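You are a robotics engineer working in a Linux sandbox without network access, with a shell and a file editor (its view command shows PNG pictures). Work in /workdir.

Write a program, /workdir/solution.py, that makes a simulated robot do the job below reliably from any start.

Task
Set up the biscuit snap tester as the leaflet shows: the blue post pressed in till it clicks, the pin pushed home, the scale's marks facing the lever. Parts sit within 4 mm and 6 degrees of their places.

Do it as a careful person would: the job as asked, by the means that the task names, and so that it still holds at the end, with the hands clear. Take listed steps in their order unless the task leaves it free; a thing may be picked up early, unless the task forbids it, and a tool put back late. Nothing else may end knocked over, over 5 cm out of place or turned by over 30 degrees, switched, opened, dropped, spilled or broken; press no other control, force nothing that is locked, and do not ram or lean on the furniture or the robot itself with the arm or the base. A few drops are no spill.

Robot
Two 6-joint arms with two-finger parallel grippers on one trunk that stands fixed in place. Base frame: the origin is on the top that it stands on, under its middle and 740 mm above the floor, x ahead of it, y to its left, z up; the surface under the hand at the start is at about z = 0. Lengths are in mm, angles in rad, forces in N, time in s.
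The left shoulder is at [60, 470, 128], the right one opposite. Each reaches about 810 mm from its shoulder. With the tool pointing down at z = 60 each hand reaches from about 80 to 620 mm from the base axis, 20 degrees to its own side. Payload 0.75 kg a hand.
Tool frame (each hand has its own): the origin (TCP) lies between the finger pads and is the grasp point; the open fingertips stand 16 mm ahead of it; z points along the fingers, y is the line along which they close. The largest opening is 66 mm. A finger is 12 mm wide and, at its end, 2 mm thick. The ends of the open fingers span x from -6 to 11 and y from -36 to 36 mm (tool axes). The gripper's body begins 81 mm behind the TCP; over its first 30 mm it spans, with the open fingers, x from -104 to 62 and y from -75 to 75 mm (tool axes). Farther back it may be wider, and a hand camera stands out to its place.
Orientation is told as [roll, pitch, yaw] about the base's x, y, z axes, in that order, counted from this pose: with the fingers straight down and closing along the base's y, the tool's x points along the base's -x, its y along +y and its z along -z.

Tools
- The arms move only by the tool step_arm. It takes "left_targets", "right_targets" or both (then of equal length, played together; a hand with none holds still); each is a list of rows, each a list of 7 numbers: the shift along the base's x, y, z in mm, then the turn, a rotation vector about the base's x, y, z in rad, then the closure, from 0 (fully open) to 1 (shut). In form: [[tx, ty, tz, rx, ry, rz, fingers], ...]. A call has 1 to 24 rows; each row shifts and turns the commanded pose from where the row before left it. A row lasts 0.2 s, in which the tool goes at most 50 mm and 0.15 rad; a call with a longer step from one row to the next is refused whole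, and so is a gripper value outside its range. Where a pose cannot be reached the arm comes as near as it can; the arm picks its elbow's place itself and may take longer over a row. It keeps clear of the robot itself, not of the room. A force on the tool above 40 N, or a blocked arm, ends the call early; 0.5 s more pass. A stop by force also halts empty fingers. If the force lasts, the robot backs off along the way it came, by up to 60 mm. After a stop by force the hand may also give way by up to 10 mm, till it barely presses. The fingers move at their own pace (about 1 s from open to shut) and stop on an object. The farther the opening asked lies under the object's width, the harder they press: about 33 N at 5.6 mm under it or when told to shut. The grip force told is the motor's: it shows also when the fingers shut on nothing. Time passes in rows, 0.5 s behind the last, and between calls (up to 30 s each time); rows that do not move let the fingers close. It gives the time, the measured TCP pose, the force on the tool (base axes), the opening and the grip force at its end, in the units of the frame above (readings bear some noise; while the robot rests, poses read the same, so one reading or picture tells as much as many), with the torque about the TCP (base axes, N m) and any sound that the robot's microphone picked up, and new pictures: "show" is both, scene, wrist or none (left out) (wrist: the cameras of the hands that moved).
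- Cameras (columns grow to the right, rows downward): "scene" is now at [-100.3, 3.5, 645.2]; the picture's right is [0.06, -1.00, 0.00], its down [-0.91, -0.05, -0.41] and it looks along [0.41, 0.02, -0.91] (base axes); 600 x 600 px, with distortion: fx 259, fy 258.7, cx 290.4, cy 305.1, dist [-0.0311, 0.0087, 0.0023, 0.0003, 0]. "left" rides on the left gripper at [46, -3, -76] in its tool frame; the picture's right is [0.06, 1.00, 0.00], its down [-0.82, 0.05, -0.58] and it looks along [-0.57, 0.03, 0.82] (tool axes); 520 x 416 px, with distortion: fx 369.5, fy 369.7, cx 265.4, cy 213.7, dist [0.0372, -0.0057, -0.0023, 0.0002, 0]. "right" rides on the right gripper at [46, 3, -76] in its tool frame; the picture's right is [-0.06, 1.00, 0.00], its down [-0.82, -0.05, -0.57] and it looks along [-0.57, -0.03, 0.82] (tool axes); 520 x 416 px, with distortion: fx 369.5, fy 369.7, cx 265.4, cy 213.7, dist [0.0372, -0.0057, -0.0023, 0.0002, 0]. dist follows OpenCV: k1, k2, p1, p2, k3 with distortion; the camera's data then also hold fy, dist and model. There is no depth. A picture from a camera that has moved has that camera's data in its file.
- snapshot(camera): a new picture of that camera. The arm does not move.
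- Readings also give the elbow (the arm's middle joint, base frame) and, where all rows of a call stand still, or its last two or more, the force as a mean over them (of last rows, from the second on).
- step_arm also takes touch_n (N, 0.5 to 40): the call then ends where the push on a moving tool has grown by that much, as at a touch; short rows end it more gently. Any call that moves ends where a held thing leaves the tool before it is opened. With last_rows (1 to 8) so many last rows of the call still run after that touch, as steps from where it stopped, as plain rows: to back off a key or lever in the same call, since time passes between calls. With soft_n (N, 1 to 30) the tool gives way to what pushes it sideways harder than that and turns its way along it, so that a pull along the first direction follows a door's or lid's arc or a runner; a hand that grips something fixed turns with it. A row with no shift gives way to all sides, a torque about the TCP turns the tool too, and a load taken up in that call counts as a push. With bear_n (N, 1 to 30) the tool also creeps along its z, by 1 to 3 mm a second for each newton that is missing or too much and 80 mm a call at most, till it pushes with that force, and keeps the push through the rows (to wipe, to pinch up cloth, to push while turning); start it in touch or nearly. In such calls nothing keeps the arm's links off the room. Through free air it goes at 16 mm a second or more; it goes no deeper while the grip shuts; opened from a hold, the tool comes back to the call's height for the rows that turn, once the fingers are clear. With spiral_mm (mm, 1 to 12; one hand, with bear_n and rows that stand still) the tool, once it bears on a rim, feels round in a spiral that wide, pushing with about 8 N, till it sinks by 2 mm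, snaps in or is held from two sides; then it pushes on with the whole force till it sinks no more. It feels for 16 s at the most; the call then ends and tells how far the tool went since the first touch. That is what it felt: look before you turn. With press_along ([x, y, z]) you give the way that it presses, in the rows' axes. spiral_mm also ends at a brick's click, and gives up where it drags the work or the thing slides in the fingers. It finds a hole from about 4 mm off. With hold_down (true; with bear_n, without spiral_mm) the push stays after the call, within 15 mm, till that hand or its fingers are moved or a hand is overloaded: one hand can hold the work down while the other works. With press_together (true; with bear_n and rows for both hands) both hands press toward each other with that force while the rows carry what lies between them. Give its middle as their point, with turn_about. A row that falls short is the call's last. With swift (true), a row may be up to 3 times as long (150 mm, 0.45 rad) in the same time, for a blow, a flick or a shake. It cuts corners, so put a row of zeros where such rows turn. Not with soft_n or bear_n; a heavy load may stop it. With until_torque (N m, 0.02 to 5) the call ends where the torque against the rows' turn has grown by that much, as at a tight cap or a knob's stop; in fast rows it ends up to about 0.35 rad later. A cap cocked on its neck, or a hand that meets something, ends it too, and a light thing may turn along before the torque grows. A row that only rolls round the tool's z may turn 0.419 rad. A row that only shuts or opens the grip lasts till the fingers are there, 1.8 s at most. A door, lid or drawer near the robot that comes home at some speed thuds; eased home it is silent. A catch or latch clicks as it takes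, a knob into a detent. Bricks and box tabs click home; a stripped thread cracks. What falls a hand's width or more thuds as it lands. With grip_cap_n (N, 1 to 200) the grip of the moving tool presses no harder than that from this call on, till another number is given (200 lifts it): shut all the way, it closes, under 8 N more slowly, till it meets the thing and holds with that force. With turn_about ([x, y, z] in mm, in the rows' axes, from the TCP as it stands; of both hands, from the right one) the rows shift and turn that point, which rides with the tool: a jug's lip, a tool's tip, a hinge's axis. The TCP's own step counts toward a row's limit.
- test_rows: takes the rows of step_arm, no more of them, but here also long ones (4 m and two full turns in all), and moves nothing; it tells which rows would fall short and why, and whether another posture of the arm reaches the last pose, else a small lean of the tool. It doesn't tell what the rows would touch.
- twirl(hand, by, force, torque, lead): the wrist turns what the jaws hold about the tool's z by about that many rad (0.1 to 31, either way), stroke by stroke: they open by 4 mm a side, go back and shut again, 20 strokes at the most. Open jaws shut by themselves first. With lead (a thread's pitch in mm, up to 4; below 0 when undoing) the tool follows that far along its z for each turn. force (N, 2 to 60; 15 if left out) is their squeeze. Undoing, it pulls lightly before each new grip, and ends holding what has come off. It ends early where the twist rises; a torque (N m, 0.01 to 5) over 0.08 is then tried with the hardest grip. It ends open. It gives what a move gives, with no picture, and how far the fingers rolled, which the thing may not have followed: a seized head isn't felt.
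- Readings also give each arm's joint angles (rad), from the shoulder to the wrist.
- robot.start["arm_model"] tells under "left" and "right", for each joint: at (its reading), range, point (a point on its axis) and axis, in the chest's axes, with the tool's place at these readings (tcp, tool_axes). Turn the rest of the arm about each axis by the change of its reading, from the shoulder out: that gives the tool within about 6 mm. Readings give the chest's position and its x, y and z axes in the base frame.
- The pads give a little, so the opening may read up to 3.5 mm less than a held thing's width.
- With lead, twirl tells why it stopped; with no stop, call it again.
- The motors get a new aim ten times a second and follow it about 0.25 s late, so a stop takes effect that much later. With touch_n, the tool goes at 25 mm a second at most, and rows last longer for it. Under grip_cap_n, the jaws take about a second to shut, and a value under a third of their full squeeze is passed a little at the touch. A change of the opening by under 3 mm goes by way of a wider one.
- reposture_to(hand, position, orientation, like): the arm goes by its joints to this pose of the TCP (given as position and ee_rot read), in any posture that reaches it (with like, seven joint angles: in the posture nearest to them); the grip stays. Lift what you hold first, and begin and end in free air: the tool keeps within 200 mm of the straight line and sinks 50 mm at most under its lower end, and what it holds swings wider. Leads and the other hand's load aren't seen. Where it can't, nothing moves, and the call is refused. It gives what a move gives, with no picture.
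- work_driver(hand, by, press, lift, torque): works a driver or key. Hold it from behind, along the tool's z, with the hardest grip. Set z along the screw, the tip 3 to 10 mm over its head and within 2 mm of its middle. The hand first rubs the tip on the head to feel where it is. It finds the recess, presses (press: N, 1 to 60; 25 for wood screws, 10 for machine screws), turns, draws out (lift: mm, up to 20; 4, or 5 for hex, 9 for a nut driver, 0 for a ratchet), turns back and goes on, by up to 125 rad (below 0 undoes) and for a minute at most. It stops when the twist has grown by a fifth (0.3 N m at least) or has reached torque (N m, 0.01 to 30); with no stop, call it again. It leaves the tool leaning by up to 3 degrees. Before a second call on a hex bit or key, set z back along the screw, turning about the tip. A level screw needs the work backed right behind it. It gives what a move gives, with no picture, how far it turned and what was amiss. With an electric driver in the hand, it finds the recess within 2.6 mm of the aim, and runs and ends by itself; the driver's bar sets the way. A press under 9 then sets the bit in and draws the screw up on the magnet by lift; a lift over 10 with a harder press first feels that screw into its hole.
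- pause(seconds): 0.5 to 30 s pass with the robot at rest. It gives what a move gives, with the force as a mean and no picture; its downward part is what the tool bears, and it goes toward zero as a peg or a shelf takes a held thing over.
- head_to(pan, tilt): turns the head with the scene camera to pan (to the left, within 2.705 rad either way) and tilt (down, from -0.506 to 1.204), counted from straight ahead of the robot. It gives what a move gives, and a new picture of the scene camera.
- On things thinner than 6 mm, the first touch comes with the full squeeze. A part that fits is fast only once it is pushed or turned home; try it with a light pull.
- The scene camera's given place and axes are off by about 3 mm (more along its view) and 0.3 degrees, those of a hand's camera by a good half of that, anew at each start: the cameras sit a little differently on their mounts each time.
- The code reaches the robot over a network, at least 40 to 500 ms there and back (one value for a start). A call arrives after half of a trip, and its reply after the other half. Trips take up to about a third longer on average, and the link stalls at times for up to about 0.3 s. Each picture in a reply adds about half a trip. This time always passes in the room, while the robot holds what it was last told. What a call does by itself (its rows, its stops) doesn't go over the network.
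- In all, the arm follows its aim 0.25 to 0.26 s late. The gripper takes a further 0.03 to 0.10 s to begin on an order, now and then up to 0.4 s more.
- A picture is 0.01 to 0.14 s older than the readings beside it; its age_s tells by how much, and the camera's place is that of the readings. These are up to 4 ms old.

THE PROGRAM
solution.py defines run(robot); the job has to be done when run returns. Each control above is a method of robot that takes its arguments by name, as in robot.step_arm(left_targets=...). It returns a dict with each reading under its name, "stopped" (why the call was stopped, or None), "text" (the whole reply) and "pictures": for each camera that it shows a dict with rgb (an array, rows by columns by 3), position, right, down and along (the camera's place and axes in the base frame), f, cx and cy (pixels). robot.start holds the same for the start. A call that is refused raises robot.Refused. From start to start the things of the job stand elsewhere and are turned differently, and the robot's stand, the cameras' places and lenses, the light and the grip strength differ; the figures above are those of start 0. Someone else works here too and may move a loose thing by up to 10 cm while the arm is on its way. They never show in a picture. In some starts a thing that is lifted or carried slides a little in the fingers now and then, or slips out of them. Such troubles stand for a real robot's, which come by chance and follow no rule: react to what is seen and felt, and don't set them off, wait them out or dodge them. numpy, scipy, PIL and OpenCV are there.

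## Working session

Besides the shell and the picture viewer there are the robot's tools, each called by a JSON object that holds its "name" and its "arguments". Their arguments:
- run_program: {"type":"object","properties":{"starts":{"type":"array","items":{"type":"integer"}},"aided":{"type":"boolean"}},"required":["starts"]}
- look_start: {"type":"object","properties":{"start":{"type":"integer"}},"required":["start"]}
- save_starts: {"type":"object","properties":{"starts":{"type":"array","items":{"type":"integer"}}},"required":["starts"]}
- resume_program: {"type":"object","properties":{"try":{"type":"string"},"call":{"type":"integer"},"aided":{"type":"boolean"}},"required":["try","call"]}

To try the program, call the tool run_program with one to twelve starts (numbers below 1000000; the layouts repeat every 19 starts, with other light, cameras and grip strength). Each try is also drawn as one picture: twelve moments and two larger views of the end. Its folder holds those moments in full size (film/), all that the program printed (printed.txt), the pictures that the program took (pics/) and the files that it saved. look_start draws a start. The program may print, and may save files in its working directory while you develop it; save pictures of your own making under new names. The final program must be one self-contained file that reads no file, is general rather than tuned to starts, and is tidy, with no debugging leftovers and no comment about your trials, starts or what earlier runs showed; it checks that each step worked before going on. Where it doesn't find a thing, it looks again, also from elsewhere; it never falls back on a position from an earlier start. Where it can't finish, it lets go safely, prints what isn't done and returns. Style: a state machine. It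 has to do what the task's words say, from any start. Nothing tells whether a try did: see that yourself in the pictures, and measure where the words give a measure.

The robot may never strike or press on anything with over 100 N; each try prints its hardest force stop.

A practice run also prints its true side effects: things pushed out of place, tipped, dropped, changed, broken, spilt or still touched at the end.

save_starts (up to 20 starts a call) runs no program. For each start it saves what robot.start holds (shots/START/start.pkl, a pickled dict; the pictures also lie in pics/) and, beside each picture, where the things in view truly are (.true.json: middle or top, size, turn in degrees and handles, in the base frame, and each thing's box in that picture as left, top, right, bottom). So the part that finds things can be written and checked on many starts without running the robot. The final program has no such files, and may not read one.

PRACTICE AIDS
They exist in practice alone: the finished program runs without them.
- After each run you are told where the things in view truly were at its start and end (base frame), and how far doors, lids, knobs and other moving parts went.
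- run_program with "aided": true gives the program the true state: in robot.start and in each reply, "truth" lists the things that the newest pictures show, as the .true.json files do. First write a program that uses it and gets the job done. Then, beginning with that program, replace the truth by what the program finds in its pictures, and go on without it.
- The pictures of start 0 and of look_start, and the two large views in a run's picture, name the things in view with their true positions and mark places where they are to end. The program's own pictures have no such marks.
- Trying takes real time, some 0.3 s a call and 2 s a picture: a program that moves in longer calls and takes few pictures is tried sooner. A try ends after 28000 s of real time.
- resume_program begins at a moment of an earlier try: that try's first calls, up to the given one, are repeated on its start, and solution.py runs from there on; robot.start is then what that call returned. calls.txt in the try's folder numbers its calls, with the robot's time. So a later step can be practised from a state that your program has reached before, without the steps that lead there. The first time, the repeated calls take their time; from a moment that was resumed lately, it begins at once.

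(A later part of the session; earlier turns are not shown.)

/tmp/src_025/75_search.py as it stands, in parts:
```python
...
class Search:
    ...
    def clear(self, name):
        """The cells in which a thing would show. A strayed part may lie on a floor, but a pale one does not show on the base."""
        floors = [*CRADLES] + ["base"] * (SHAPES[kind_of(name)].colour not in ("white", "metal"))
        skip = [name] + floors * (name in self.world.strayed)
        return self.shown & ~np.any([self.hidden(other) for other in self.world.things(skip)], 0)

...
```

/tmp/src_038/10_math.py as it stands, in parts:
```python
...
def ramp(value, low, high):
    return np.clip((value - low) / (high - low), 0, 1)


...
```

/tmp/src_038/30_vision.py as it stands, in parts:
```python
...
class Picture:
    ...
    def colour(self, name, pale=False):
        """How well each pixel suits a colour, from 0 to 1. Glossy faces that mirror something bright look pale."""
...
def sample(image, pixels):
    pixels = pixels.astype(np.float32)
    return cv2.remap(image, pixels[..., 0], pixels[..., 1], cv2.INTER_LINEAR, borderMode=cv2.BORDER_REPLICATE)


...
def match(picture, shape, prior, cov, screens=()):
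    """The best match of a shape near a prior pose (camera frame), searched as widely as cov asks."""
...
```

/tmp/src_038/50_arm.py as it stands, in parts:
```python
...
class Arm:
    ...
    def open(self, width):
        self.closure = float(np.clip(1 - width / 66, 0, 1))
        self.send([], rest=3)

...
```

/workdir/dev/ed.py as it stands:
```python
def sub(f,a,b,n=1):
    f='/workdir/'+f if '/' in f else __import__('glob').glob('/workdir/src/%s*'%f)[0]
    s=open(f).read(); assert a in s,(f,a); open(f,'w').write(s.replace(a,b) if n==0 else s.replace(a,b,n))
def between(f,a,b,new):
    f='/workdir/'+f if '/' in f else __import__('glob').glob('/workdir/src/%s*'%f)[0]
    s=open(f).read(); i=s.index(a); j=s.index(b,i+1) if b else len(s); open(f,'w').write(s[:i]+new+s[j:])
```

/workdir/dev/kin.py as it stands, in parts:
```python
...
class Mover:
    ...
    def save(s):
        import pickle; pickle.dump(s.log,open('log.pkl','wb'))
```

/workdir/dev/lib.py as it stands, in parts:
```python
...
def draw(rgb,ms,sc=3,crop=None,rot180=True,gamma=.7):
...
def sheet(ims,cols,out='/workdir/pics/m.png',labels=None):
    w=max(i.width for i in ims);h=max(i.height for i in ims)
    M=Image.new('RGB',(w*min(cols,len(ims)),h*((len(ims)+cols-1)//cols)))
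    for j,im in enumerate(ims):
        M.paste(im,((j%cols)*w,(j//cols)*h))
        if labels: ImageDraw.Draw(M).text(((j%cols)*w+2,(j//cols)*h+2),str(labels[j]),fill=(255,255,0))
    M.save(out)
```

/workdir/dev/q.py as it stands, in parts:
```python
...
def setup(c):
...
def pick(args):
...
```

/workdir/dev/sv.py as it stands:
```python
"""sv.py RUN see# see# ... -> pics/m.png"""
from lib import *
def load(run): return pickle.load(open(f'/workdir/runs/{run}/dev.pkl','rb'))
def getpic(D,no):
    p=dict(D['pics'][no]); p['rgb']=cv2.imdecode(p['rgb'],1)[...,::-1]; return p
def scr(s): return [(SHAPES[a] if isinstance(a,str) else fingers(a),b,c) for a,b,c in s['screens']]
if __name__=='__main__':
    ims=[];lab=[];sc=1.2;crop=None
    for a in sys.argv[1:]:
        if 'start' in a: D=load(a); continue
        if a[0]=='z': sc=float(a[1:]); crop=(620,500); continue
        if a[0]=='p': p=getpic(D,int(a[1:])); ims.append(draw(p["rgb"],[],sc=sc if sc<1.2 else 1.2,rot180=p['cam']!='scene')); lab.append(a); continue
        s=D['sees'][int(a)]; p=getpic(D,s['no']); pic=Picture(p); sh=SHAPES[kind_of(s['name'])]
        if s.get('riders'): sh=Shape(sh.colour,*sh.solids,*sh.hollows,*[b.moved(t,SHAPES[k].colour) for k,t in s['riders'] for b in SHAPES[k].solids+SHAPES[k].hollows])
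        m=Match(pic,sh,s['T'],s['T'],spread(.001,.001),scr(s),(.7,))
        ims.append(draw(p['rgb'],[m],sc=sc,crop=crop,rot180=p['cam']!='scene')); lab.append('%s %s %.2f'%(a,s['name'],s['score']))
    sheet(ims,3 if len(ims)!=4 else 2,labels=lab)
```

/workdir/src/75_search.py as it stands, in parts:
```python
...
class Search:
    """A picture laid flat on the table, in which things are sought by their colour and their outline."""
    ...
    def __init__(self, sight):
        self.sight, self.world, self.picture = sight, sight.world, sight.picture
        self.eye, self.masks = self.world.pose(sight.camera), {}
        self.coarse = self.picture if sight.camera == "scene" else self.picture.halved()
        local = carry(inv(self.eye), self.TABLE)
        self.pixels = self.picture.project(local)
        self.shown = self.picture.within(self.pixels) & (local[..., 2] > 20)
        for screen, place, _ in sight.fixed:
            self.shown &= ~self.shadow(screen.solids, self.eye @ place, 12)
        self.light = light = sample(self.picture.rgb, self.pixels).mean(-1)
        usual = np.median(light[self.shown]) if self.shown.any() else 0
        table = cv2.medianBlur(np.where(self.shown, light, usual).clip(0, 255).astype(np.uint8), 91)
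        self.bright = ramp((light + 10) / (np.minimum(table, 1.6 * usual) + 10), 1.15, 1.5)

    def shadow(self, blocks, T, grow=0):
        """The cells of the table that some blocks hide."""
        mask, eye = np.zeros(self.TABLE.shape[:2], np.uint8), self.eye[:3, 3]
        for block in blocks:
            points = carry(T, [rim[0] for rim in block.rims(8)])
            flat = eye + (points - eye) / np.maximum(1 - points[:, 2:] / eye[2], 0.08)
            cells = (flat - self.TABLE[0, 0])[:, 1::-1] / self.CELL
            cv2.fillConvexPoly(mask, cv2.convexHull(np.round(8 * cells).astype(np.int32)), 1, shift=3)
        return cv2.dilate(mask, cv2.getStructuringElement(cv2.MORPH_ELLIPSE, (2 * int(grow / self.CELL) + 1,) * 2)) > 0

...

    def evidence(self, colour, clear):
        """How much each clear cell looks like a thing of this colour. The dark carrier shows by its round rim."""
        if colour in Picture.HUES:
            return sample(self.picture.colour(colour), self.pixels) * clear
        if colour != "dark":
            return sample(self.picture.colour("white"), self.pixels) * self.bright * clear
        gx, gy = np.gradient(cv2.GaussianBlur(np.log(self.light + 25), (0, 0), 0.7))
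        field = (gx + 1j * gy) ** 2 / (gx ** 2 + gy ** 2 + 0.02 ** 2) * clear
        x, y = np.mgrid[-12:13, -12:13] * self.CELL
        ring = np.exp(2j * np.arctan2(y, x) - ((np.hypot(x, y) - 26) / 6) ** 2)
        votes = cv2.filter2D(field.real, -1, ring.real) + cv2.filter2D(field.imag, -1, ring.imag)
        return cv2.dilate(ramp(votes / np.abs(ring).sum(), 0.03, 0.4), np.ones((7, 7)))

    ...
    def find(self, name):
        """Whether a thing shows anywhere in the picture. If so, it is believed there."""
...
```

```bash
cd /workdir && cat src/45_world.py src/70_eyes.py; cat dev/q.py dev/se.py dev/rq
```

```text
class World(Belief):
    """The belief, with the shapes of the things in it."""

    def __init__(self):
        super().__init__()
        self.missing, self.strayed, self.clicked = set(THINGS), set(), False
        for name in ("mast", "head") + THINGS:
            self.put(name, None, pose((300 * X - 1000 * Z) * (name in THINGS)), spread(0, 0))
        self.put("scene", "head", np.eye(4), spread((3, 3, 5), 0.35))
        for cradle, riders in CRADLES.items():
            for name, place in riders.items():
                self.put(name, cradle, pose(place), spread((0.8, 1, 0.5), (0.7, 0.7, 1 if name == "lever" else 6)))
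                self.missing.discard(name)

    def hear(self, sounds):
        """The blue post's catch snaps as it takes, and pops as it lets go."""
        for sound in re.findall("snap|click|pop", str(sounds)):
            self.clicked = sound != "pop"

    def known(self, name):
        return name is None or (name not in self.missing and self.known(self.parent[name]))

    def things(self, skip=(), lost=False):
        """The things whose places are known; with lost, also those that may still be where they were last."""
        return [name for name in self.rows
                if kind_of(name) in SHAPES and name not in skip and (lost or self.known(name))]

    def riders(self, name):
        """The parts that lie on a thing, or on one of those."""
        first = [other for other in THINGS if self.parent[other] == name and other not in self.missing]
        return first + [rider for other in first for rider in self.riders(other)]

    def laden(self, name, riders):
        """The shape of a thing together with some parts that lie on it."""
        shape = SHAPES[kind_of(name)]
        parts = [(SHAPES[kind_of(other)], self.pose(other, name)[:3, 3]) for other in riders]
        blocks = [block.moved(place, part.colour) for part, place in parts for block in part.solids + part.hollows]
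        return Shape(shape.colour, *shape.solids, *shape.hollows, *blocks) if blocks else shape

    def seat(self, step):
        return self.pose(step.host) @ pose(step.seat)

    def middle(self, name):
        return carry(self.pose(name), SHAPES[kind_of(name)].middle)

    def leeways(self, name, T):
        """How far a thing at this pose may be tilted and raised: not at all, or by what a strayed part touches."""
        shape, axes = SHAPES[kind_of(name)], np.kron(np.eye(2), T[:3, :3])
        yield spread(0, 0)
        if name in self.strayed and self.room(T, part_balls(kind_of(name)), [name]) < 10:
            tilts = np.minimum(9 / norm(skew(shape.high - shape.middle)) / DEG, 12)
            yield axes @ about(shape.middle, spread(4, tilts)) @ axes.T

    def stand(self, name, T, shift, angle):
        """Puts a thing on the table, known to within a shift (mm) and a turn (degrees)."""
        self.put(name, None, T, spread((shift, shift, 0.15), (0.1, 0.1, angle)))
        self.missing.discard(name)

    def settle(self, name):
        """No strayed part lies deeper than the table: where it seems so, the belief is put right."""
        if name in self.strayed and self.parent[name] is None:
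            sunk = -lowest(self.pose(name), part_balls(kind_of(name)))
            self.fuse(name, None, raised(self.pose(name), sunk), spread(3 * Z * (sunk > 0.3), 0))

    def lose(self, name):
        """Marks a thing as missing. Lost near its cradle or its seat, it may well lie in there."""
        self.missing.add(name)
        self.strayed |= {name} & set(SEATS)
        haunts = [(step.host, step.seat, 60) for step in STEPS if step.part == name]
        haunts += [(cradle, riders[name], 120) for cradle, riders in CRADLES.items() if name in riders]
        for host, place, near in haunts:
            if norm((self.pose(name, host)[:3, 3] - place)[:2]) < near:
                self.put(name, host, pose(place), spread(1, 1.5))
                break

    def floors(self, point):
        """The heights of what a part may lie on at this place."""
        blocks = [(block, carry(inv(self.pose(name)), point)) for name in self.things() if name in FLOORS
                  for block in SHAPES[name].solids]
        return {block.high[2] for block, (x, y, _) in blocks if block.distance(np.r_[x, y, block.high[2]]) < 15} or {0}

    def room(self, poses, balls, skip=(), enough=40.0):
        """For each pose, the least gap between the balls that ride on it and the things, up to enough."""
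        poses = np.asarray(poses)
        points = balls[:, :3] @ np.swapaxes(poses[..., :3, :3], -1, -2) + poses[..., None, :3, 3]
        radii = np.broadcast_to(balls[:, 3], points.shape[:-1])
        gaps = np.full(radii.shape, enough)
        for name in self.things(skip, lost=True):
            shape, local = SHAPES[kind_of(name)], carry(inv(self.pose(name)), points)
            near = np.maximum(shape.low - local, local - shape.high).max(-1) < gaps + radii
            if near.any():
                gaps[near] = np.minimum(gaps[near], shape.distance(local[near]) - radii[near])
        return gaps.min(-1)


def lowest(poses, balls):
    """For each pose, the height over the table of the balls that ride on it."""
    return (poses[..., 2, :3] @ balls[:, :3].T - balls[:, 3]).min(-1) + poses[..., 2, 3]


# ---------------------------------------------------------------- looking with the hands

SLIP = spread((2, 0.5, 3), (1.2, 6, 1.2))  # how a part may slide in the fingers
SHOVE = spread((4, 4, 0.1), (0.1, 0.1, 2))  # how a thing on the table may have been pushed
RATTLE = spread((0.1, 0.1, 0.02), 0.05)  # how a seated part may shift between two looks


class Sight:
    """One picture, in which known things are looked for near their believed places."""

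    FINE, COARSE = spread(0.12, 0.12), spread(0.7, 0.4)  # how far one thing's match is trusted, and a group's

    def __init__(self, world, camera, data, screens=()):
        self.world, self.camera, self.picture, self.fixed = world, camera, Picture(data), list(screens)

    def screens(self, names, shape, T):
        """The other things that may hide some of a shape."""
        target, found = carry(T, shape.middle), list(self.fixed)
        for other in self.world.things([*names, "mast"]):
            screen, place = SHAPES[kind_of(other)], self.world.pose(other, self.camera)
            shares = np.linspace(0.05, 1, 20)
            if (screen.distance(carry(inv(place), shares[:, None] * target)) < shares * shape.radius + 10).any():
                found.append((screen, place, 0.5))
        return found

    def find(self, name, riders, slack=0):
        """The best match of a thing; slack (its parent's axes) widens the search."""
        axes = np.kron(np.eye(2), self.world.pose(self.world.parent[name], self.camera)[:3, :3])
        cov = 2 * self.world.doubt(name, self.camera) + spread(0.4, 0.2) + axes @ (slack * np.ones((6, 6))) @ axes.T
        shape, T = self.world.laden(name, riders), self.world.pose(name, self.camera)
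        return match(self.picture, shape, T, cov, self.screens([name, *riders], shape, T))

    def trust(self, name, found, floor=FINE):
        floor = about(found.T[:3, :3] @ found.outline.local.mean(0), floor)
        if name == "lever" and abs(inv(found.T)[1, 3]) < 30:  # its place along its length shows only from the side
            floor[:3, :3] += 100 * np.outer(found.T[:3, 0], found.T[:3, 0])
        soften = np.linalg.inv(np.eye(6) + found.information @ floor)
        self.world.fuse(name, self.camera, found.T, soften @ found.information, soften @ found.pull)
        self.world.settle(name)

    def see(self, name, *slacks, least=0.45, riders=()):
        """Whether a thing shows where it is believed, or else within ever wider slacks. What shows is taken in."""
        found, moved = self.find(name, riders), 0
        for k, slack in enumerate(slacks):
            if found.merit < 0.9 - 0.1 * (k + bool(riders)):
                other = self.find(name, riders, slack)
                if other.merit > max(found.merit + 0.04 * (k + 1), 0.55) and other.support > found.support:
                    found, moved = other, slack
        good = found.merit > least and found.length > 60
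        if good:
            self.world.loosen(name, moved)
            self.trust(name, found, self.COARSE if riders else self.FINE)
        return good

    def see_laden(self, name, riders, least=0.45):
        """Whether a thing shows with the parts on it. They are first found as one, then each by itself."""
        if not self.see(name, SHOVE, least=least, riders=riders):
            return False
        for other in riders:
            self.world.loosen(other, RATTLE)
        for other in (*riders, name) if riders else ():
            found = self.find(other, ())
            if found.merit > 0.6 and found.length > 60 and found.surprise < 12:
                self.trust(other, found)
            elif found.length > 250 and other != name:
                self.see(other, spread(1, 1.5), least=0.72)
        return True

    def prefers(self, name, poses, slack=0):
        """Whether a part shows better near another of these poses than near the first. If so, that one is believed."""
        votes = []
        for T in poses:
            self.world.local[name] = T
            found = self.find(name, (), slack)
            votes.append(max(found.merit - 0.4, 0) * found.length * (0.9 if votes else 1))
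        self.world.local[name] = poses[np.argmax(votes)]
        return np.argmax(votes) > 0

    def sees_turned(self, name):
        """Whether a tumbled part turns out to lie in another of the poses that look much the same."""
        world, kind = self.world, kind_of(name)
        if kind not in LIKENESSES or world.parent[name] or (name not in world.strayed and world.pose(name)[2, 2] > 0.7):
            return False
        middle = SHAPES[kind].middle
        return self.prefers(name, world.pose(name) @ pose(middle) @ LIKENESSES[kind] @ pose(-middle))

    def sees_load(self, arm):
        """Whether the held part shows between the fingers, however far it has slid."""
        held, slip = arm.held, about(PADS[:3, 3] - arm.held[:3, 3], SLIP)
        if self.see(arm.load, slip, 7 * slip, least=0.65):
            return True
        slides = [pose((x, 0, z)) @ held for z, x in product((0, 10, 20, 30), (0, -14, 14))]
        if self.prefers(arm.load, slides, 4 * slip) and self.see(arm.load, 4 * slip, least=0.68):
            return True
        self.world.local[arm.load] = held
        return self.see(arm.load, slip, least=0.48)

    def sees_band(self):
        """Whether the scale's side that is turned to the camera bears the red band; None if it shows too little."""
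        T = self.world.pose("scale", self.camera)
        eye = inv(T)[:3, 3]
        points = carry(T, RED_BAND * (1, -np.sign(eye[1]), 1))
        for screen, place, grow in self.screens(["scale"], SHAPES["scale"], T):
            points = points[~screen.hides(inv(place)[:3, 3], carry(inv(place), points), grow)]
        pixels = self.picture.project(points)
        pixels = pixels[self.picture.within(pixels)]
        if len(pixels) < 9 or abs(unit(eye - RED_BAND.mean(0))[1]) < 0.25:
            return None
        return sample(self.picture.colour("red", True), pixels[None]).mean() > 0.3


def overview(robot, world, pan, tilt):
    """A new picture from the head's camera."""
    data = robot.head_to(pan=pan, tilt=tilt)["pictures"]["scene"]
    world.drive["head"] = camera_pose(data)
    return Sight(world, "scene", data)


def glance(arm):
    """A new picture from an arm's camera."""
    arm.send([], rest=1, show="wrist")
    hand = (fingers(round(arm.width + 1.5 * bool(arm.load))), arm.world.pose(arm.side, arm.camera), 1.0)
    return Sight(arm.world, arm.camera, arm.reply["pictures"][arm.side], [hand])


def viewpoint(arm, point, distance, lean=-10, unlike=()):
    """A free tool pose from which the camera looks at a point, not from certain directions; None if there is none."""
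    spot = arm.world.pose(arm.camera, arm.side)[:3, 3] + distance * rot(-30 * DEG * Y) @ Z
    yaws, leans = np.array(list(product(range(0, 360, 15), range(-25, 30, 10)))).T
    tools = np.array([pose(point, rot(Z * a * DEG) @ DOWN @ rot(-Y * b * DEG)) @ pose(-spot)
                      for a, b in zip(yaws, leans)])
    cost = arm.chain.strain(tools) + ((leans - lean) / 25) ** 2 + 0.2 * norm(arm.chain.joints(tools) - arm.q)
    cost += np.where(np.minimum(arm.world.room(tools, arm.balls()), lowest(tools, arm.balls())) > 25, 0, np.inf)
    cost += sum(3 * ramp(tools[:, :3, 0] @ way, 0.2, 1) for way in unlike)
    return tools[cost.argmin()] if np.isfinite(cost.min()) else None


"""q.py [plan] [show] RUN:pNo:name ... : re-run any logged search"""
from rs import *
import rs
def setup(c):
    run,no,name,call=c[:4]
    if run not in DS: DS.clear(); DS[run]=load(run),pickle.load(open(f'/workdir/runs/{run}/states.pkl','rb'))
    D,S=DS[run]; p=getpic(D,no)
    n,s,b=[x for x in S if x[0]<call][-1]; w,arms,d=restore(b); arm=arms[d['arm']]
    if arm.load: w.attach(arm.load,None); arm.load=None
    if name not in w.missing: w.lose(name)
    if p['cam']=='scene': w.drive['head']=camera_pose(p); si=Sight(w,'scene',p)
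    else:
        arm=arms[p['cam']=='right']; mv=[m for m in D['moves'] if m['n']<=call and m['side']==arm.side][-1]
        w.fade(arm.side,np.exp(-0.01-1.5*norm(mv['q']-arm.q)),arm.FLEX); arm.q=mv['q']; arm.width=66
        for node,axis,angle in zip(arm.nodes,Chain.AXES,arm.q): w.drive[node]=turn(axis*angle)
        si=Sight(w,arm.camera,p,[(fingers(66),w.pose(arm.side,arm.camera),1.0)])
    for a in arms: a.reaches=(lambda a:lambda t:a.chain.body_room(t)>0)(a)
    return w,arms,si,p
rs.setup=setup
def pick(args):
    C=[]
    for a in args:
        if ':' not in a: continue
        r,nos,name=a.split(':'); run=os.path.basename(sorted(glob.glob('/workdir/runs/'+(r if '_' in r else '*_start'+r)))[-1])
        for l in open(f'/workdir/runs/{run}/log.txt'):
            m=rs._re.search(r'^ *(\d+) .*search p(\d+) (.*?) (True|False) (\S+)',l)
            if m and m[2] in nos.split(',') and m[3].startswith(name): C.append((run,int(m[2]),m[3],int(m[1]),0,0,m[5]))
    return C
if __name__=='__main__':
    cv2.setNumThreads(1); ims=[];lab=[]
    for t,im in Pool(2).imap(one,pick(sys.argv[1:])): print(t,flush=True); ims.append(im); lab.append(t[:40])
    if 'show' in sys.argv: sheet(ims,4,labels=lab)
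"""se.py RUNGLOB: scene search on survey pictures vs truth"""
from sv import *
import json
from multiprocessing import Pool
ORDER=['base','leaflet','holder','rest','cup','scale','pivot','guide','support 1','support 2','large','medium','small','carrier']
_b=Search.best
def _best(s,n): r=_b(s,n); s.merit=r.merit; return r
Search.best=_best
def truth(S):
    th={}
    for f in glob.glob(f'/workdir/shots/{S%19}/pics/*.true.json'):
        for t in json.load(open(f))['things']:
            if t['name'] in TN: th[tuple(t['centre'])]=t
    return th
def one(run):
    D=load(run); no=[k for k,p in enumerate(D['pics']) if p['cam']=='scene'][1]; p=getpic(D,no); S=int(run.split('start')[1])
    th=truth(S); th.update({tuple(t['centre']):t for t in p['truth'] or [] if t['name'] in TN})
    w=World()
    for s in(1,-1): w.put('stand %d'%s,None,pose((60,470*s,0)),spread(0,0))
    w.put('scene',None,camera_pose(p),spread(3,.3)); si=Sight(w,'scene',p); t0=time.process_time(); out=[]; ms=[]
    se=Search(si)
    for n in ORDER:
        t=time.process_time(); ok=se.find(n)
        if not ok: out.append(n+' NONE%d'%(se.merit*100)); continue
        for part,pl in CRADLES.get(n,{}).items(): w.put(part,n,pose(pl),spread(1,1))
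        T=w.pose(n); c=[(norm((tpose(t)[1][:2,3] if t['tilt']==0 else np.array(t['centre'][:2]))-(T[:2,3] if t['tilt']==0 else carry(T,SHAPES[kind_of(n)].middle)[:2])),k,t) for k,t in enumerate(th.values()) if TN[t['name']]==kind_of(n)]
        s=n[:3]+'%d'%(se.merit*100)
        if c:
            d,_,t=min(c); per=360 if n in('base','holder','leaflet') else 180
            dy=(np.arctan2(T[1,0],T[0,0])/DEG-t['yaw']+per/2)%per-per/2 if n not in('large','medium','small','carrier') else 0; dt=np.arccos(T[2,2].clip(-1,1))/DEG-t['tilt']
            if d>15 or abs(dy)>6 or abs(dt)>6: s+='(%.0fmm %.0f %.0f)'%(d,dy,dt)
        out.append(s); ms.append(Outline(si.picture,SHAPES[kind_of(n)],w.pose(n,'scene')))
    draw(p['rgb'],ms,sc=2,rot180=False).crop((0,240,1200,1000)).save(f'/tmp/se{S}.png')
    return '%d %.0fs '%(S,time.process_time()-t0)+' '.join(out)
if __name__=='__main__':
    cv2.setNumThreads(1)
    for l in Pool(2).imap(one,[os.path.basename(d) for a in sys.argv[1:] for d in sorted(glob.glob(f'/workdir/runs/{a}'))]): print(l,flush=True)
#!/bin/bash
export OMP_NUM_THREADS=1 OPENBLAS_NUM_THREADS=1; cd /workdir/dev; python3 rs.py "$@" | sed -E 's/  */ /g; s/True/T/; s/support/sup/; s/\[ /[/; s/([^0-9])0\./\1./g; s/ -?\.([] ])/ 0\1/g; s/up\[-?\. 0 1\.\]/UP/; s/ low -?\.[01]//; s/ sh1.00/ /' | cut -c1-130
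```

```bash
cd /workdir && export OMP_NUM_THREADS=1 OPENBLAS_NUM_THREADS=1; cat dev/ed.py; cat dev/build.py; cd dev; time timeout 550 python3 se.py '038*' 2>&1 | cut -c1-220
```

```text
def sub(f,a,b,n=1):
    f='/workdir/'+f if '/' in f else __import__('glob').glob('/workdir/src/%s*'%f)[0]
    s=open(f).read(); assert a in s,(f,a); open(f,'w').write(s.replace(a,b) if n==0 else s.replace(a,b,n))
def between(f,a,b,new):
    f='/workdir/'+f if '/' in f else __import__('glob').glob('/workdir/src/%s*'%f)[0]
    s=open(f).read(); i=s.index(a); j=s.index(b,i+1) if b else len(s); open(f,'w').write(s[:i]+new+s[j:])
"""build.py [final] [truth] [resume=RUN:CALL] -> solution.py"""
import glob,sys,pickle,base64,zlib
s=''.join(open(f).read() for f in sorted(glob.glob('/workdir/src/*.py')))
if 'final' not in sys.argv:
    opt={a:True for a in sys.argv[1:] if '=' not in a}
    for a in sys.argv:
        if a.startswith('resume='):
            run,call=a[7:].split(':'); n,name,b=[x for x in pickle.load(open(glob.glob(f'/workdir/runs/{run}/states.pkl')[0],'rb')) if x[0]==int(call)][0]
            arm=max(pickle.loads(b)['arms'],key=lambda x:x['reply']['clock'])
            opt.setdefault('multi',[]).append(dict(n=n,name=name,state=base64.b64encode(zlib.compress(b)).decode(),clock=arm['reply']['clock'])); print(run,n,name,arm['reply']['clock'])
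    s+='\nOPT=%r\n'%opt+open('/workdir/dev/foot.py').read()
    for a in sys.argv:
        if a.startswith('extra='): s+=open(a[6:]).read()
compile(s,'solution.py','exec'); open('/workdir/solution.py','w').write(s); print(len(s.split('\n')),'lines')
138 16s bas91 lea72 hol83 res83 cup85 sca84 piv84 gui85 sup86 sup86 lar67 med87 sma70 car68
139 14s bas87 lea77 hol83 res76 cup84 sca78 piv84 gui84 sup85 sup88 lar82 med81 sma85 car74
140 14s bas91 lea70 hol84 res84 cup83 sca63(17mm -0 0) piv71(4mm -42 0) gui79(3mm -67 0) sup86 sup86 lar87 med74 sma71 car77
multiprocessing.pool.RemoteTraceback: 
"""
Traceback (most recent call last):
  File "/workdir/dev/se.py", line 16, in one
    D=load(run); no=[k for k,p in enumerate(D['pics']) if p['cam']=='scene'][1]; p=getpic(D,no); S=int(run.split('start')[1])
  File "/workdir/dev/sv.py", line 3, in load
    def load(run): return pickle.load(open(f'/workdir/runs/{run}/dev.pkl','rb'))
                                      ~~~~^^^^^^^^^^^^^^^^^^^^^^^^^^^^^^^^^^^^^
FileNotFoundError: [Errno 2] No such file or directory: '/workdir/runs/038_start141/dev.pkl'
"""

The above exception was the direct cause of the following exception:

Traceback (most recent call last):
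  File "/workdir/dev/se.py", line 37, in <module>
    for l in Pool(2).imap(one,[os.path.basename(d) for a in sys.argv[1:] for d in sorted(glob.glob(f'/workdir/runs/{a}'))]): print(l,flush=True)
             ~~~~~~~~~~~~^^^^^^^^^^^^^^^^^^^^^^^^^^^^^^^^^^^^^^^^^^^^^^^^^^^^^^^^^^^^^^^^^^^^^^^^^^^^^^^^^^^^^^^^^^^^^^^^^^
FileNotFoundError: [Errno 2] No such file or directory: '/workdir/runs/038_start141/dev.pkl'
real	0m30.430s
user	0m57.613s
sys	0m0.935s
```

```bash
cd /workdir/dev && export OMP_NUM_THREADS=1 OPENBLAS_NUM_THREADS=1; cat > se0.py <<'E'
from se import *
Search.centred=lambda s,shape,T,blob,clear:T
if __name__=='__main__':
    cv2.setNumThreads(1)
    for l in Pool(2).imap(one,[os.path.basename(d) for a in sys.argv[1:] for d in sorted(glob.glob(f'/workdir/runs/{a}'))]): print(l,flush=True)
E
F='s/ [0-9]+s .*cup[^ ]*( [-0-9]+ [-0-9]+\))? / /; s/ sup.*//'
timeout 280 python3 se.py '037*' '038_start140' '038_start14[2-9]' 2>&1 | sed -E "$F" > /tmp/a1; timeout 280 python3 se0.py '037*' '038_start140' '038_start14[2-9]' 2>&1 | sed -E "$F" > /tmp/a0; paste -d'|' /tmp/a1 /tmp/a0
```

```text
126 sca92 piv90 gui81|126 sca92 piv90 gui81
127 sca56 piv83 gui91|127 sca56 piv83 gui91
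128 sca85 piv90 gui84|128 sca85 piv90 gui84
129 sca85 piv84 gui87|129 sca85 piv84 gui87
130 sca94 piv83 gui87|130 sca94 piv83 gui87
131 sca84 piv82 gui80|131 sca84 piv82 gui80
132 sca77 piv83 gui85|132 sca77 piv83 gui85
133 sca80 piv82 gui84|133 sca80 piv83 gui84
134 sca82 piv83 gui83|134 sca82 piv83 gui83
135 sca87 piv81 gui90|135 sca87 piv81 gui90
136 sca82 piv86 gui89|136 sca82 piv86 gui89
137 sca83 piv78 gui82(2mm -8 0)|137 sca83 piv78 gui82(2mm -8 0)
140 sca63(17mm -0 0) piv71(4mm -42 0) gui79(3mm -67 0)|140 sca63(17mm -0 0) piv71(4mm -42 0) gui79(3mm -67 0)
142 sca84 piv83 gui86|142 sca84 piv83 gui86
143 sca86 piv84 gui83|143 sca86 piv84 gui83
144 sca80 piv85 gui85|144 sca80 piv85 gui85
145 sca93 piv91 gui83|145 sca93 piv91 gui83
146 sca59(724mm -12 0) piv81 gui90|146 scale NONE51 piv81 gui90
147 sca89 piv89 gui86|147 sca89 piv89 gui86
148 sca79 piv84 gui84|148 sca79 piv84 gui84
149 sca93 piv82 gui87|149 sca93 piv82 gui87
```

```bash
cd /workdir/dev && export OMP_NUM_THREADS=1 OPENBLAS_NUM_THREADS=1; python3 se.py '038_start146' '037_start127'; python3 -c "
from PIL import Image
a,b=Image.open('/tmp/se146.png'),Image.open('/tmp/se127.png'); c=Image.new('RGB',(1200,1100)); c.paste(a.crop((0,100,1200,650)),(0,0)); c.paste(b.crop((0,100,1200,650)),(0,550)); c.save('/tmp/m.png')"
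```

```text
146 19s bas90 lea76 hol61 res87 cup89 sca59(724mm -12 0) piv81 gui90 sup82 sup76 lar83 medium NONE49 sma81 carrier NONE47
127 23s bas93 lea77 hol60 res87 cup86 sca56 piv83 gui91 sup85 sup75 lar81 med71 sma77 carrier NONE47
```

View /tmp/m.png

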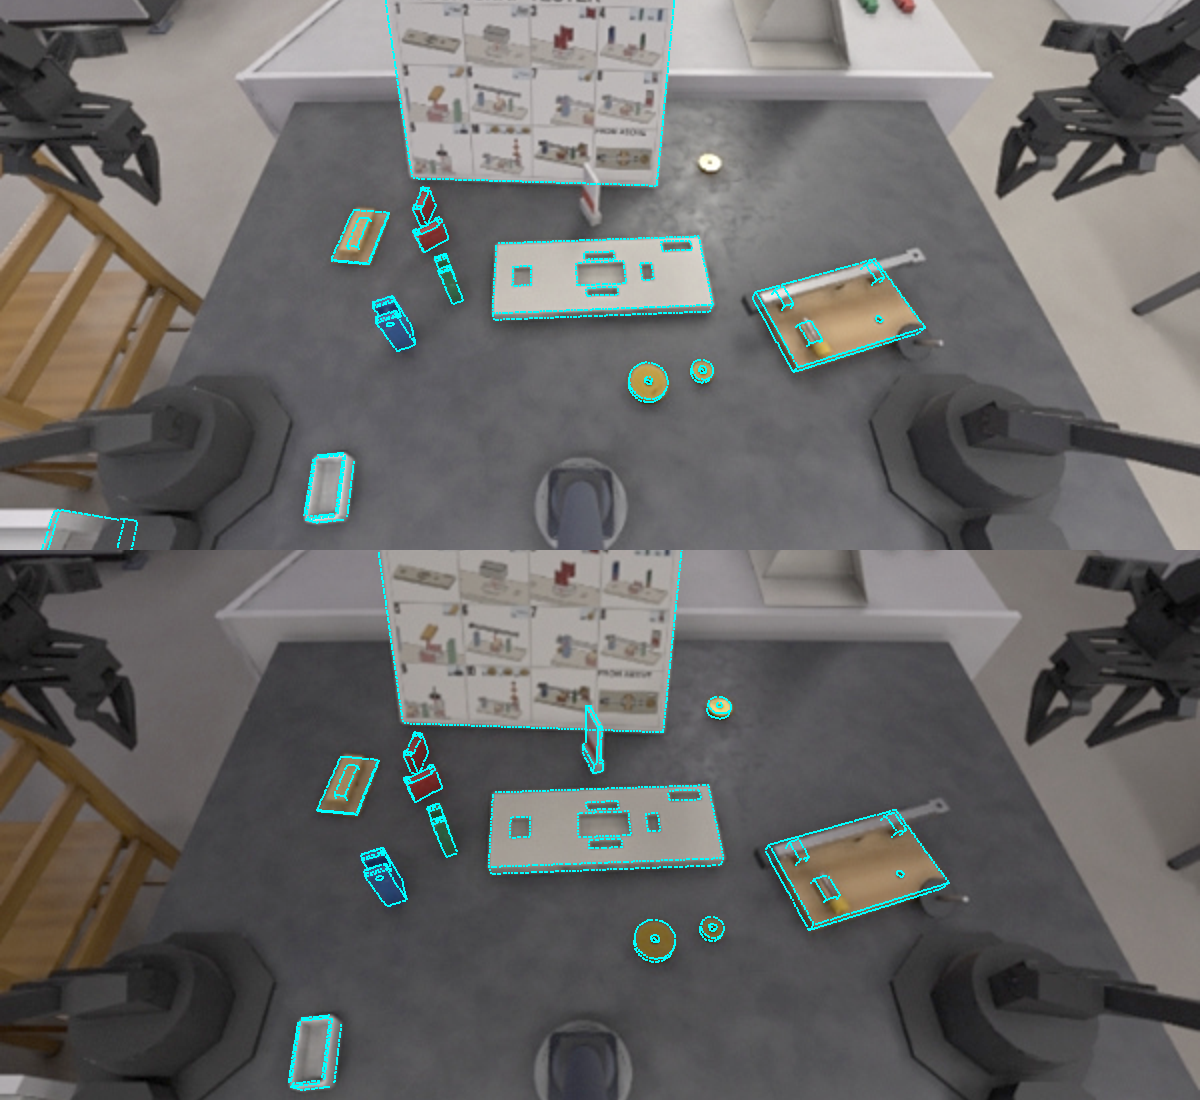

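```bash
cd /workdir/dev && export OMP_NUM_THREADS=1 OPENBLAS_NUM_THREADS=1; grep -n "search p.* scale" ../runs/038_start146/log.txt | cut -c1-100 | head -30; python3 q.py show 146:8,9,10,11,12,13:scale 2>&1 | cut -c1-150; cat rs.py | head -60
```

```text
7:   5    11    search p3 scale False 0.52  up 1.00 1.8s
16:   6    31    search p4 scale False 0.52  up 1.00 2.1s
19:   7    37    search p5 scale False 0.51  up 1.00 0.7s
31:  13    58    search p8 scale False 0.54  up 1.00 2.5s
36:  15    70    search p9 scale False 0.00  up 1.00 0.0s
41:  17    78    search p10 scale False 0.30  up 1.00 2.1s
46:  19    91    search p11 scale False 0.00  up 1.00 0.0s
58:  27   122    search p14 scale False 0.00  up 1.00 0.0s
62:  31   139    search p15 scale False 0.00  up 1.00 2.3s
66:  35   155    search p16 scale False 0.00  up 1.00 2.3s
70:  39   172    search p17 scale False 0.00  up 1.00 1.7s
74:  43   188    search p18 scale False 0.00  up 1.00 0.0s
78:  47   202    search p19 scale False 0.02  up 1.00 1.2s
82:  51   213    search p20 scale False 0.24  up 1.00 2.1s
85:  55   225    search p21 scale False 0.00  up 1.00 4.1s
88:  59   241    search p22 scale False 0.11  up 1.00 5.5s
91:  63   257    search p23 scale False 0.00  up 1.00 2.6s
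94:  67   267    search p24 scale False 0.30  up 1.00 5.1s
105:  73   289    search p26 scale False 0.07  up 1.00 6.9s
107:  76   304    search p27 scale False 0.52  up 1.00 1.8s
108:  77   308    search p28 scale False 0.51  up 1.00 2.3s
109:  78   313    search p29 scale False 0.51  up 1.00 0.5s
112:  80   318    search p30 scale False 0.00  up 1.00 2.1s
115:  82   325    search p31 scale False 0.14  up 1.00 7.6s
118:  84   338    search p32 scale False 0.00  up 1.00 1.3s
121:  86   344    search p33 scale False 0.00  up 1.00 0.0s
124:  88   351    search p34 scale False 0.10  up 1.00 3.3s
127:  90   361    search p35 scale False 0.00  up 1.00 0.0s
130:  92   366    search p36 scale False 0.00  up 1.00 0.0s
133:  94   370    search p37 scale False 0.14  up 1.00 5.3s
146 p8 scale False 0.55 (was 0.54) 1.9s
146 p9 scale False 0.00 (was 0.00) 0.1s
146 p10 scale False 0.25 (was 0.30) 2.3s
146 p11 scale False 0.00 (was 0.00) 0.0s
"""rs.py [plan] [show] RUNGLOB[:pNo,pNo] [kinds]: re-run the searches after drops (and the planner) offline"""
from sv import *
import re as _re
from multiprocessing import Pool
def restore(b):
    d=pickle.loads(b); n=6*len(d['world']['rows']); c=np.zeros((n,n)); c[np.triu_indices(n)]=d['world']['cov']; d['world']['cov']=c+np.triu(c,1).T
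    w=World(); w.__dict__.update(d['world']); arms=[]
    for x in d['arms']:
        a=Arm.__new__(Arm); a.__dict__.update(x); a.world=w; a.chain=Chain((60,470*a.sign,128)); a.reaches=lambda t:True; arms.append(a)
    return w,arms,d
_b=Search.best
def _best(s,*a): r=_b(s,*a); s.r=r; return r
Search.best=_best
def cases(run):
    out=[]; fresh=False
    for l in open(f'/workdir/runs/{run}/log.txt'):
        if 'RECOVER' in l: fresh=True; rec=int(l.split()[0])
        m=_re.search(r'^ *(\d+) .*search p(\d+) (.*?) (True|False) (\S+)',l)
        if m and 'rec' in locals(): out.append((run,int(m[2]),m[3],int(m[1]),rec,fresh,m[5])); fresh=False
    return out
DS={}
def setup(c):
    run,no,name,call,rec,fresh,old=c
    if run not in DS: DS.clear(); DS[run]=load(run),pickle.load(open(f'/workdir/runs/{run}/states.pkl','rb'))
    D,S=DS[run]; p=getpic(D,no)
    w,arms,d=restore([b for n,s,b in S if n==rec and s=='RECOVER'][0]); arm=arms[d['arm']]
    if arm.load: w.attach(arm.load,None); arm.load=None
    w.lose(name)
    if p['cam']=='scene': w.drive['head']=camera_pose(p); si=Sight(w,'scene',p)
    else:
        arm=arms[p['cam']=='right']; mv=[m for m in D['moves'] if m['n']<=call and m['side']==arm.side][-1]
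        w.fade(arm.side,np.exp(-0.01-1.5*norm(mv['q']-arm.q)),arm.FLEX); arm.q=mv['q']; arm.width=66
        for node,axis,angle in zip(arm.nodes,Chain.AXES,arm.q): w.drive[node]=turn(axis*angle)
        si=Sight(w,arm.camera,p,[(fingers(66),w.pose(arm.side,arm.camera),1.0)])
    return w,arms,si,p
def one(c):
    run,no,name,call,rec,fresh,old=c; w,arms,si,p=setup(c); t=time.process_time(); se=Search(si); ok=se.find(name); T0=w.pose(name); ok and si.sees_turned(name); turned=norm(offset(w.pose(name),T0)[3:])/DEG; turned>1 and (setattr(se.r,'match',si.find(name,())),si.see(name)); T=w.pose(name)
    txt='%s p%d %s %s %.2f (was %s) %.1fs'%(run[4:].replace('start',''),no,name,ok,se.r.merit,old,time.process_time()-t)
    if ok:
        txt+=' TURNED %.0f %.2f'%(turned,se.r.match.merit) if turned>1 else ''; txt+=' sh%.2f%s'%(se.r.match.share,'L'*bool(np.any(se.r.leeway))+'H'*(se.r.guess is None))+' z%.0f up%s low %.1f'%(T[2,3],T[2,:3],lowest(T,part_balls(kind_of(name))))
        if 'plan' in sys.argv:
            t=time.process_time(); m=Planner(w,arms).plan([s for s in STEPS if s.part==name][0])
            txt+=' NOPLAN' if m is None else ' plan %s w%.0f c%.1f %s'%(getattr(getattr(m,'step',None),'part',''),m.hold.width,m.hold.cost,'relay' if m.spot is not None else '')
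            txt+=' %.0fs'%(time.process_time()-t)
    im=draw(p['rgb'],[se.r.match] if se.r.match else [],sc=2,crop=(400,330),rot180=p['cam']!='scene').resize((400,330)) if 'show' in sys.argv else None
    return txt,im
def chosen():
    C=[]
    kinds=[a for a in sys.argv[1:] if a in KINDS]
    for a in sys.argv[1:]:
        if a[0]=='0':
            g,_,nos=a.partition(':')
            for d in sorted(glob.glob('/workdir/runs/'+g)):
                C+=[c for c in cases(os.path.basename(d)) if (str(c[1]) in nos.split(',') if nos else c[5]) and kind_of(c[2]) in (kinds or KINDS)]
    return C
if __name__=='__main__':
    cv2.setNumThreads(1); ims=[];lab=[]
    for t,im in Pool(2).imap(one,chosen(),3): print(t,flush=True); ims.append(im); lab.append(t[:40])
    if 'show' in sys.argv: sheet(ims,4,labels=lab)
```

```bash
cd /workdir/dev && export OMP_NUM_THREADS=1 OPENBLAS_NUM_THREADS=1; cat > q2.py <<'E'
"""like q.py but whole pictures"""
from q import *
def two(c):
    w,arms,si,p=setup(c); se=Search(si); ok=se.find(c[2]); r=se.r
    t='%s p%d %s %.2f'%(c[0][9:],c[1],c[2],r.merit)+(' m%.2f sh%.2f'%(r.match.merit,r.match.share) if r.match else '')
    return t,draw(p['rgb'],[r.match] if r.match else [],sc=1,rot180=p['cam']!='scene').resize((520,416))
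if __name__=='__main__':
    cv2.setNumThreads(1); ims=[];lab=[]
    for t,im in Pool(2).imap(two,pick(sys.argv[1:])): print(t,flush=True); ims.append(im); lab.append(t[:40])
    sheet(ims,3,labels=lab)
E
python3 q2.py 146:3,4,5,8,10,24:scale; ls /workdir/dev/pics/m.png /workdir/pics/m.png
```

```text
/workdir/pics/m.pngmultiprocessing.pool.RemoteTraceback: 
"""
Traceback (most recent call last):
  File "/workdir/dev/q2.py", line 4, in two
    w,arms,si,p=setup(c); se=Search(si); ok=se.find(c[2]); r=se.r
                ~~~~~^^^
  File "/workdir/dev/q.py", line 8, in setup
    n,s,b=[x for x in S if x[0]<call][-1]; w,arms,d=restore(b); arm=arms[d['arm']]
          ~~~~~~~~~~~~~~~~~~~~~~~~~~~^^^^
IndexError: list index out of range
"""

The above exception was the direct cause of the following exception:

Traceback (most recent call last):
  File "/workdir/dev/q2.py", line 9, in <module>
    for t,im in Pool(2).imap(two,pick(sys.argv[1:])): print(t,flush=True); ims.append(im); lab.append(t[:40])
                ~~~~~~~~~~~~^^^^^^^^^^^^^^^^^^^^^^^^
IndexError: list index out of range
ls: cannot access '/workdir/dev/pics/m.png': No such file or directory
```

```bash
cd /workdir/dev && export OMP_NUM_THREADS=1 OPENBLAS_NUM_THREADS=1; python3 q2.py 146:8,10,24,27,28,29:scale
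```

```text
146 p8 scale 0.55 m0.76 sh0.89
146 p10 scale 0.25 m0.66 sh1.00
146 p24 scale 0.32 m0.42 sh0.70
146 p27 scale 0.66 m0.70 sh1.00
146 p28 scale 0.71 m0.74 sh1.00
146 p29 scale 0.52 m0.57 sh1.00
```

View /workdir/pics/m.png

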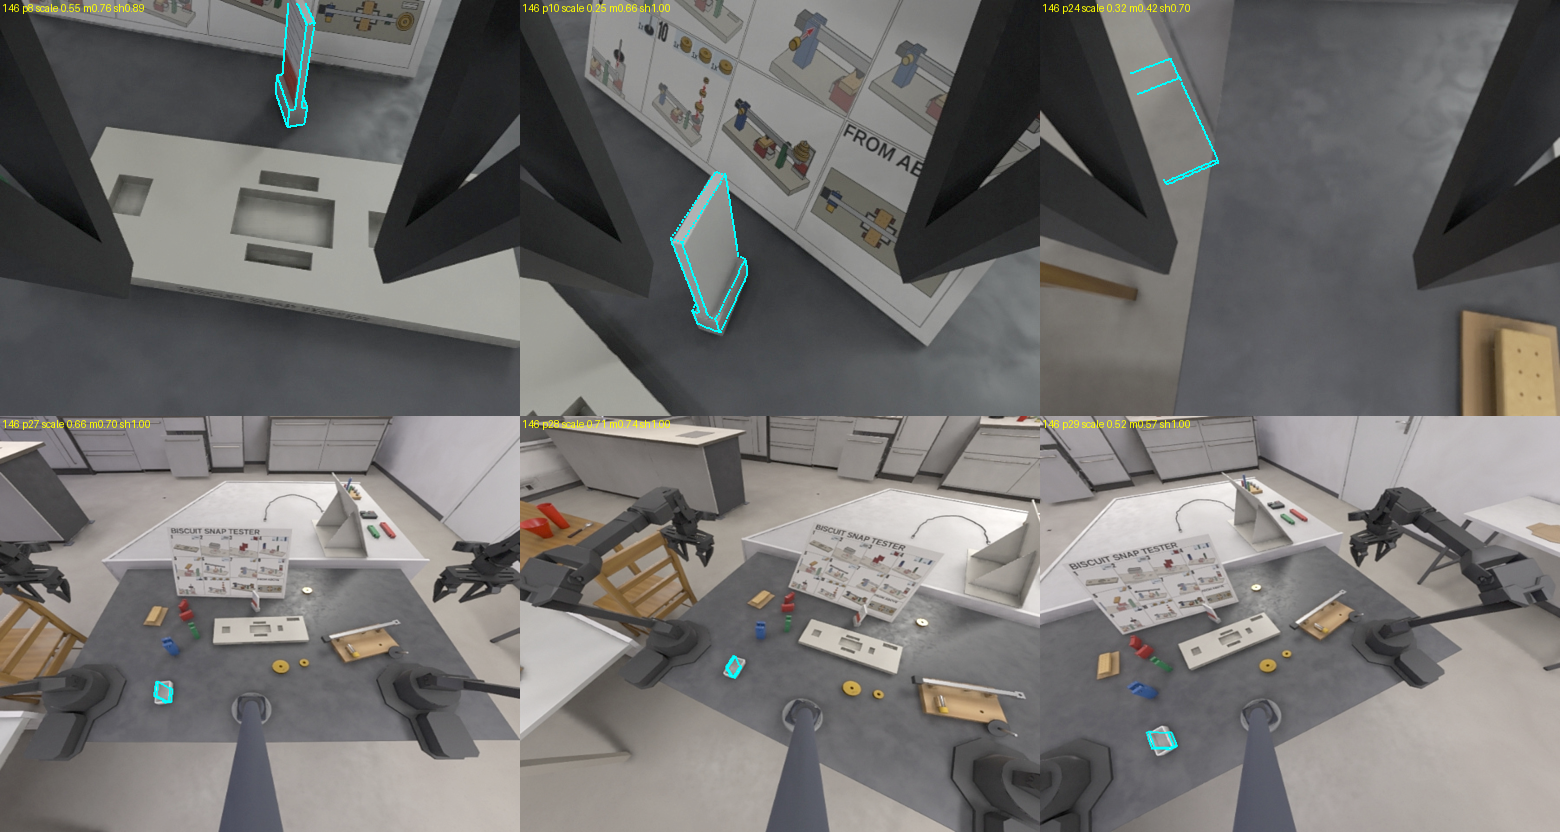

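```bash
cd /workdir/dev && export OMP_NUM_THREADS=1 OPENBLAS_NUM_THREADS=1; cat > /tmp/e21.py <<'E'
import sys; sys.path.insert(0,'/workdir/dev')
from ed import *
between('75','        self.light = light = sample','\n    def shadow','        self.light = sample(self.picture.rgb, self.pixels).mean(-1)\n')
sub('75','''            return sample(self.picture.colour("white"), self.pixels) * self.bright * clear
''','''            return sample(self.picture.colour("white"), self.pixels) * self.bright(clear) * clear
''')
sub('75','''    def evidence(self, colour, clear):''','''    def bright(self, clear):
        """How much brighter each cell is than the clear table around it."""
        usual = np.median(self.light[clear]) if clear.any() else 0
        table = cv2.medianBlur(np.where(clear, self.light, usual).clip(0, 255).astype(np.uint8), 91)
        return ramp((self.light + 10) / (np.minimum(table, 1.6 * usual) + 10), 1.15, 1.5)

    def evidence(self, colour, clear):''')
E
python3 /tmp/e21.py; python3 q2.py 146:8,10,24:scale; cat > q3.py <<'E'
from q2 import *
Search.centred=lambda s,shape,T,blob,clear:T
for c in pick(sys.argv[1:]): print(two(c)[0])
E
python3 q3.py 146:8,10,24:scale; python3 se.py '038_start146' '037_start127' 0*start108 0*start89 0*start51 0*start32;  python3 se0.py '038_start146' '037_start127' 0*start108 0*start89 0*start51 0*start32
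```

```text
146 p8 scale 0.69 m0.76 sh0.89
146 p10 scale 0.86 m0.86 sh1.00
146 p24 scale 0.32 m0.42 sh0.70
146 p8 scale 0.69 m0.76 sh0.89
146 p10 scale 0.86 m0.86 sh1.00
146 p24 scale 0.32 m0.42 sh0.70
146 27s bas90 lea76 hol61 res87 cup89 sca76 piv81 gui90 sup82 sup77 lar83 medium NONE45 sma81 carrier NONE49
127 21s bas93 lea77 hol60 res87 cup86 sca80 piv83 gui91 sup85 sup75 lar81 med71 sma77 carrier NONE47
89 22s bas89 lea77(18mm 1 0) hol66 res87 cup88 sca78 piv81 gui92 sup83 sup79 lar81 med79 sma80 carrier NONE51
51 28s bas90 lea69 hol62 res86 cup87 sca76 piv79 gui92 sup84 sup79 lar81 med73 sma78 carrier NONE52
32 26s bas93 lea79 hol63 res81 cup85 sca83 piv79 gui91 sup84 sup80 lar77 med70 sma73 carrier NONE49
146 25s bas90 lea76 hol61 res87 cup89 sca75 piv81 gui90 sup82 sup77 lar83 medium NONE48 sma81 carrier NONE49
127 19s bas93 lea77 hol60 res87 cup86 sca80 piv83 gui91 sup85 sup75 lar81 med71 sma77 carrier NONE47
89 27s bas89 lea77(18mm 1 0) hol66 res87 cup88 sca78 piv81 gui92 sup83 sup79 lar81 med79 sma80 carrier NONE51
51 27s bas90 lea69 hol62 res86 cup87 sca76 piv79 gui92 sup84 sup79 lar81 med73 sma78 carrier NONE52
32 27s bas93 lea79 hol63 res81 cup85 sca83 piv79 gui91 sup84 sup80 lar77 med70 sma73 carrier NONE49
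```

```bash
cd /workdir/dev && export OMP_NUM_THREADS=1 OPENBLAS_NUM_THREADS=1; cp /tmp/src_038/75_search.py ../src/; python3 /tmp/e21.py; diff -rq /tmp/src_038 ../src
timeout 560 python3 se.py '036*' '037*' '038_start13*' '038_start140' '038_start14[2-9]' 2>&1 | sed -E 's/ hol.* cup/ cup/; s/ piv.*//'
```

```text
Files /tmp/src_038/75_search.py and ../src/75_search.py differ
114 6s bas80 lea86 cup92 sca82
115 14s bas90 lea68 cup87 sca77
116 13s bas89 lea70 cup89 sca90
117 10s bas91 lea78 cup89 sca80
118 9s bas88 lea70(21mm 0 0) cup88 sca88
119 12s bas95 lea71(17mm -1 0) cup88 sca83
120 10s bas89 lea71 cup87 sca77
121 7s bas92 lea84 cup86 sca73
122 9s bas84 lea73 cup89 sca84
123 15s bas82 lea69(16mm -2 0) cup81 sca84
124 8s bas90 lea79 cup87 sca80
125 7s bas93 lea82 cup89 sca82
126 12s bas95 lea75(16mm -1 0) cup88 sca92
127 14s bas93 lea77 cup86 sca80
128 5s bas86 lea73 cup84 sca85
129 10s bas90 lea77 cup89 sca85
130 9s bas95 lea79 cup91 sca94
131 16s bas84 lea70 cup80 sca83
132 13s bas88 lea74(16mm 1 0) cup88 sca77
133 21s bas80 lea69 cup91 sca80
134 15s bas93 lea82 cup86 sca82
135 18s bas84 lea67 cup89 sca87
136 23s bas95 lea68 cup81 sca80
137 9s bas92 lea85 cup79 sca83
138 15s bas91 lea72 cup85 sca84
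139 14s bas87 lea77 cup83 sca78
140 11s bas91 lea73 cup83 sca63(18mm -0 0)
142 16s bas78 lea65(21mm 3 0) cup83 sca84
143 17s bas80 leaflet NONE44 cup81 sca86
144 16s bas93 lea66 cup86 sca80
145 11s bas94 lea76 cup88 sca93
146 20s bas90 lea76 cup89 sca75
147 9s bas85 lea71 cup82 sca89
148 11s bas88 lea74 cup87 sca79
149 12s bas88 lea66 cup88 sca93
```

```bash
cd /workdir; mv runs/038_start141 /tmp/038_start141; timeout 560 dev/rq '038*' '025*' cup scale lever | sed -E 's/ [0-9.]+s.*//' | awk '{printf "%s | ", $0} NR%3==0{print ""}'
```

```text
(no output)
```

```bash
cd /workdir; grep "search p.* leaflet" runs/038_start143/log.txt | head; ls runs | grep -c 025; (time timeout 200 dev/rq '038_start13*' cup scale) 2>&1 | tail
```

```text
   5     8    search p3 leaflet False 0.44  up 1.00 9.4s
   6    27    search p4 leaflet True 0.84 [605.2 133.7   0. ] up 1.00 13.3s
12
138 p9 cup T .90 (was .88) .9s  z-0 UP
139 p9 cup T .91 (was .91) .8s  z0 UP
139 p101 scale T .74 (was .73) 12.9s sh.82 z22 up[-1. 0 -.]

real	0m15.340s
user	0m15.097s
sys	0m0.209s
```

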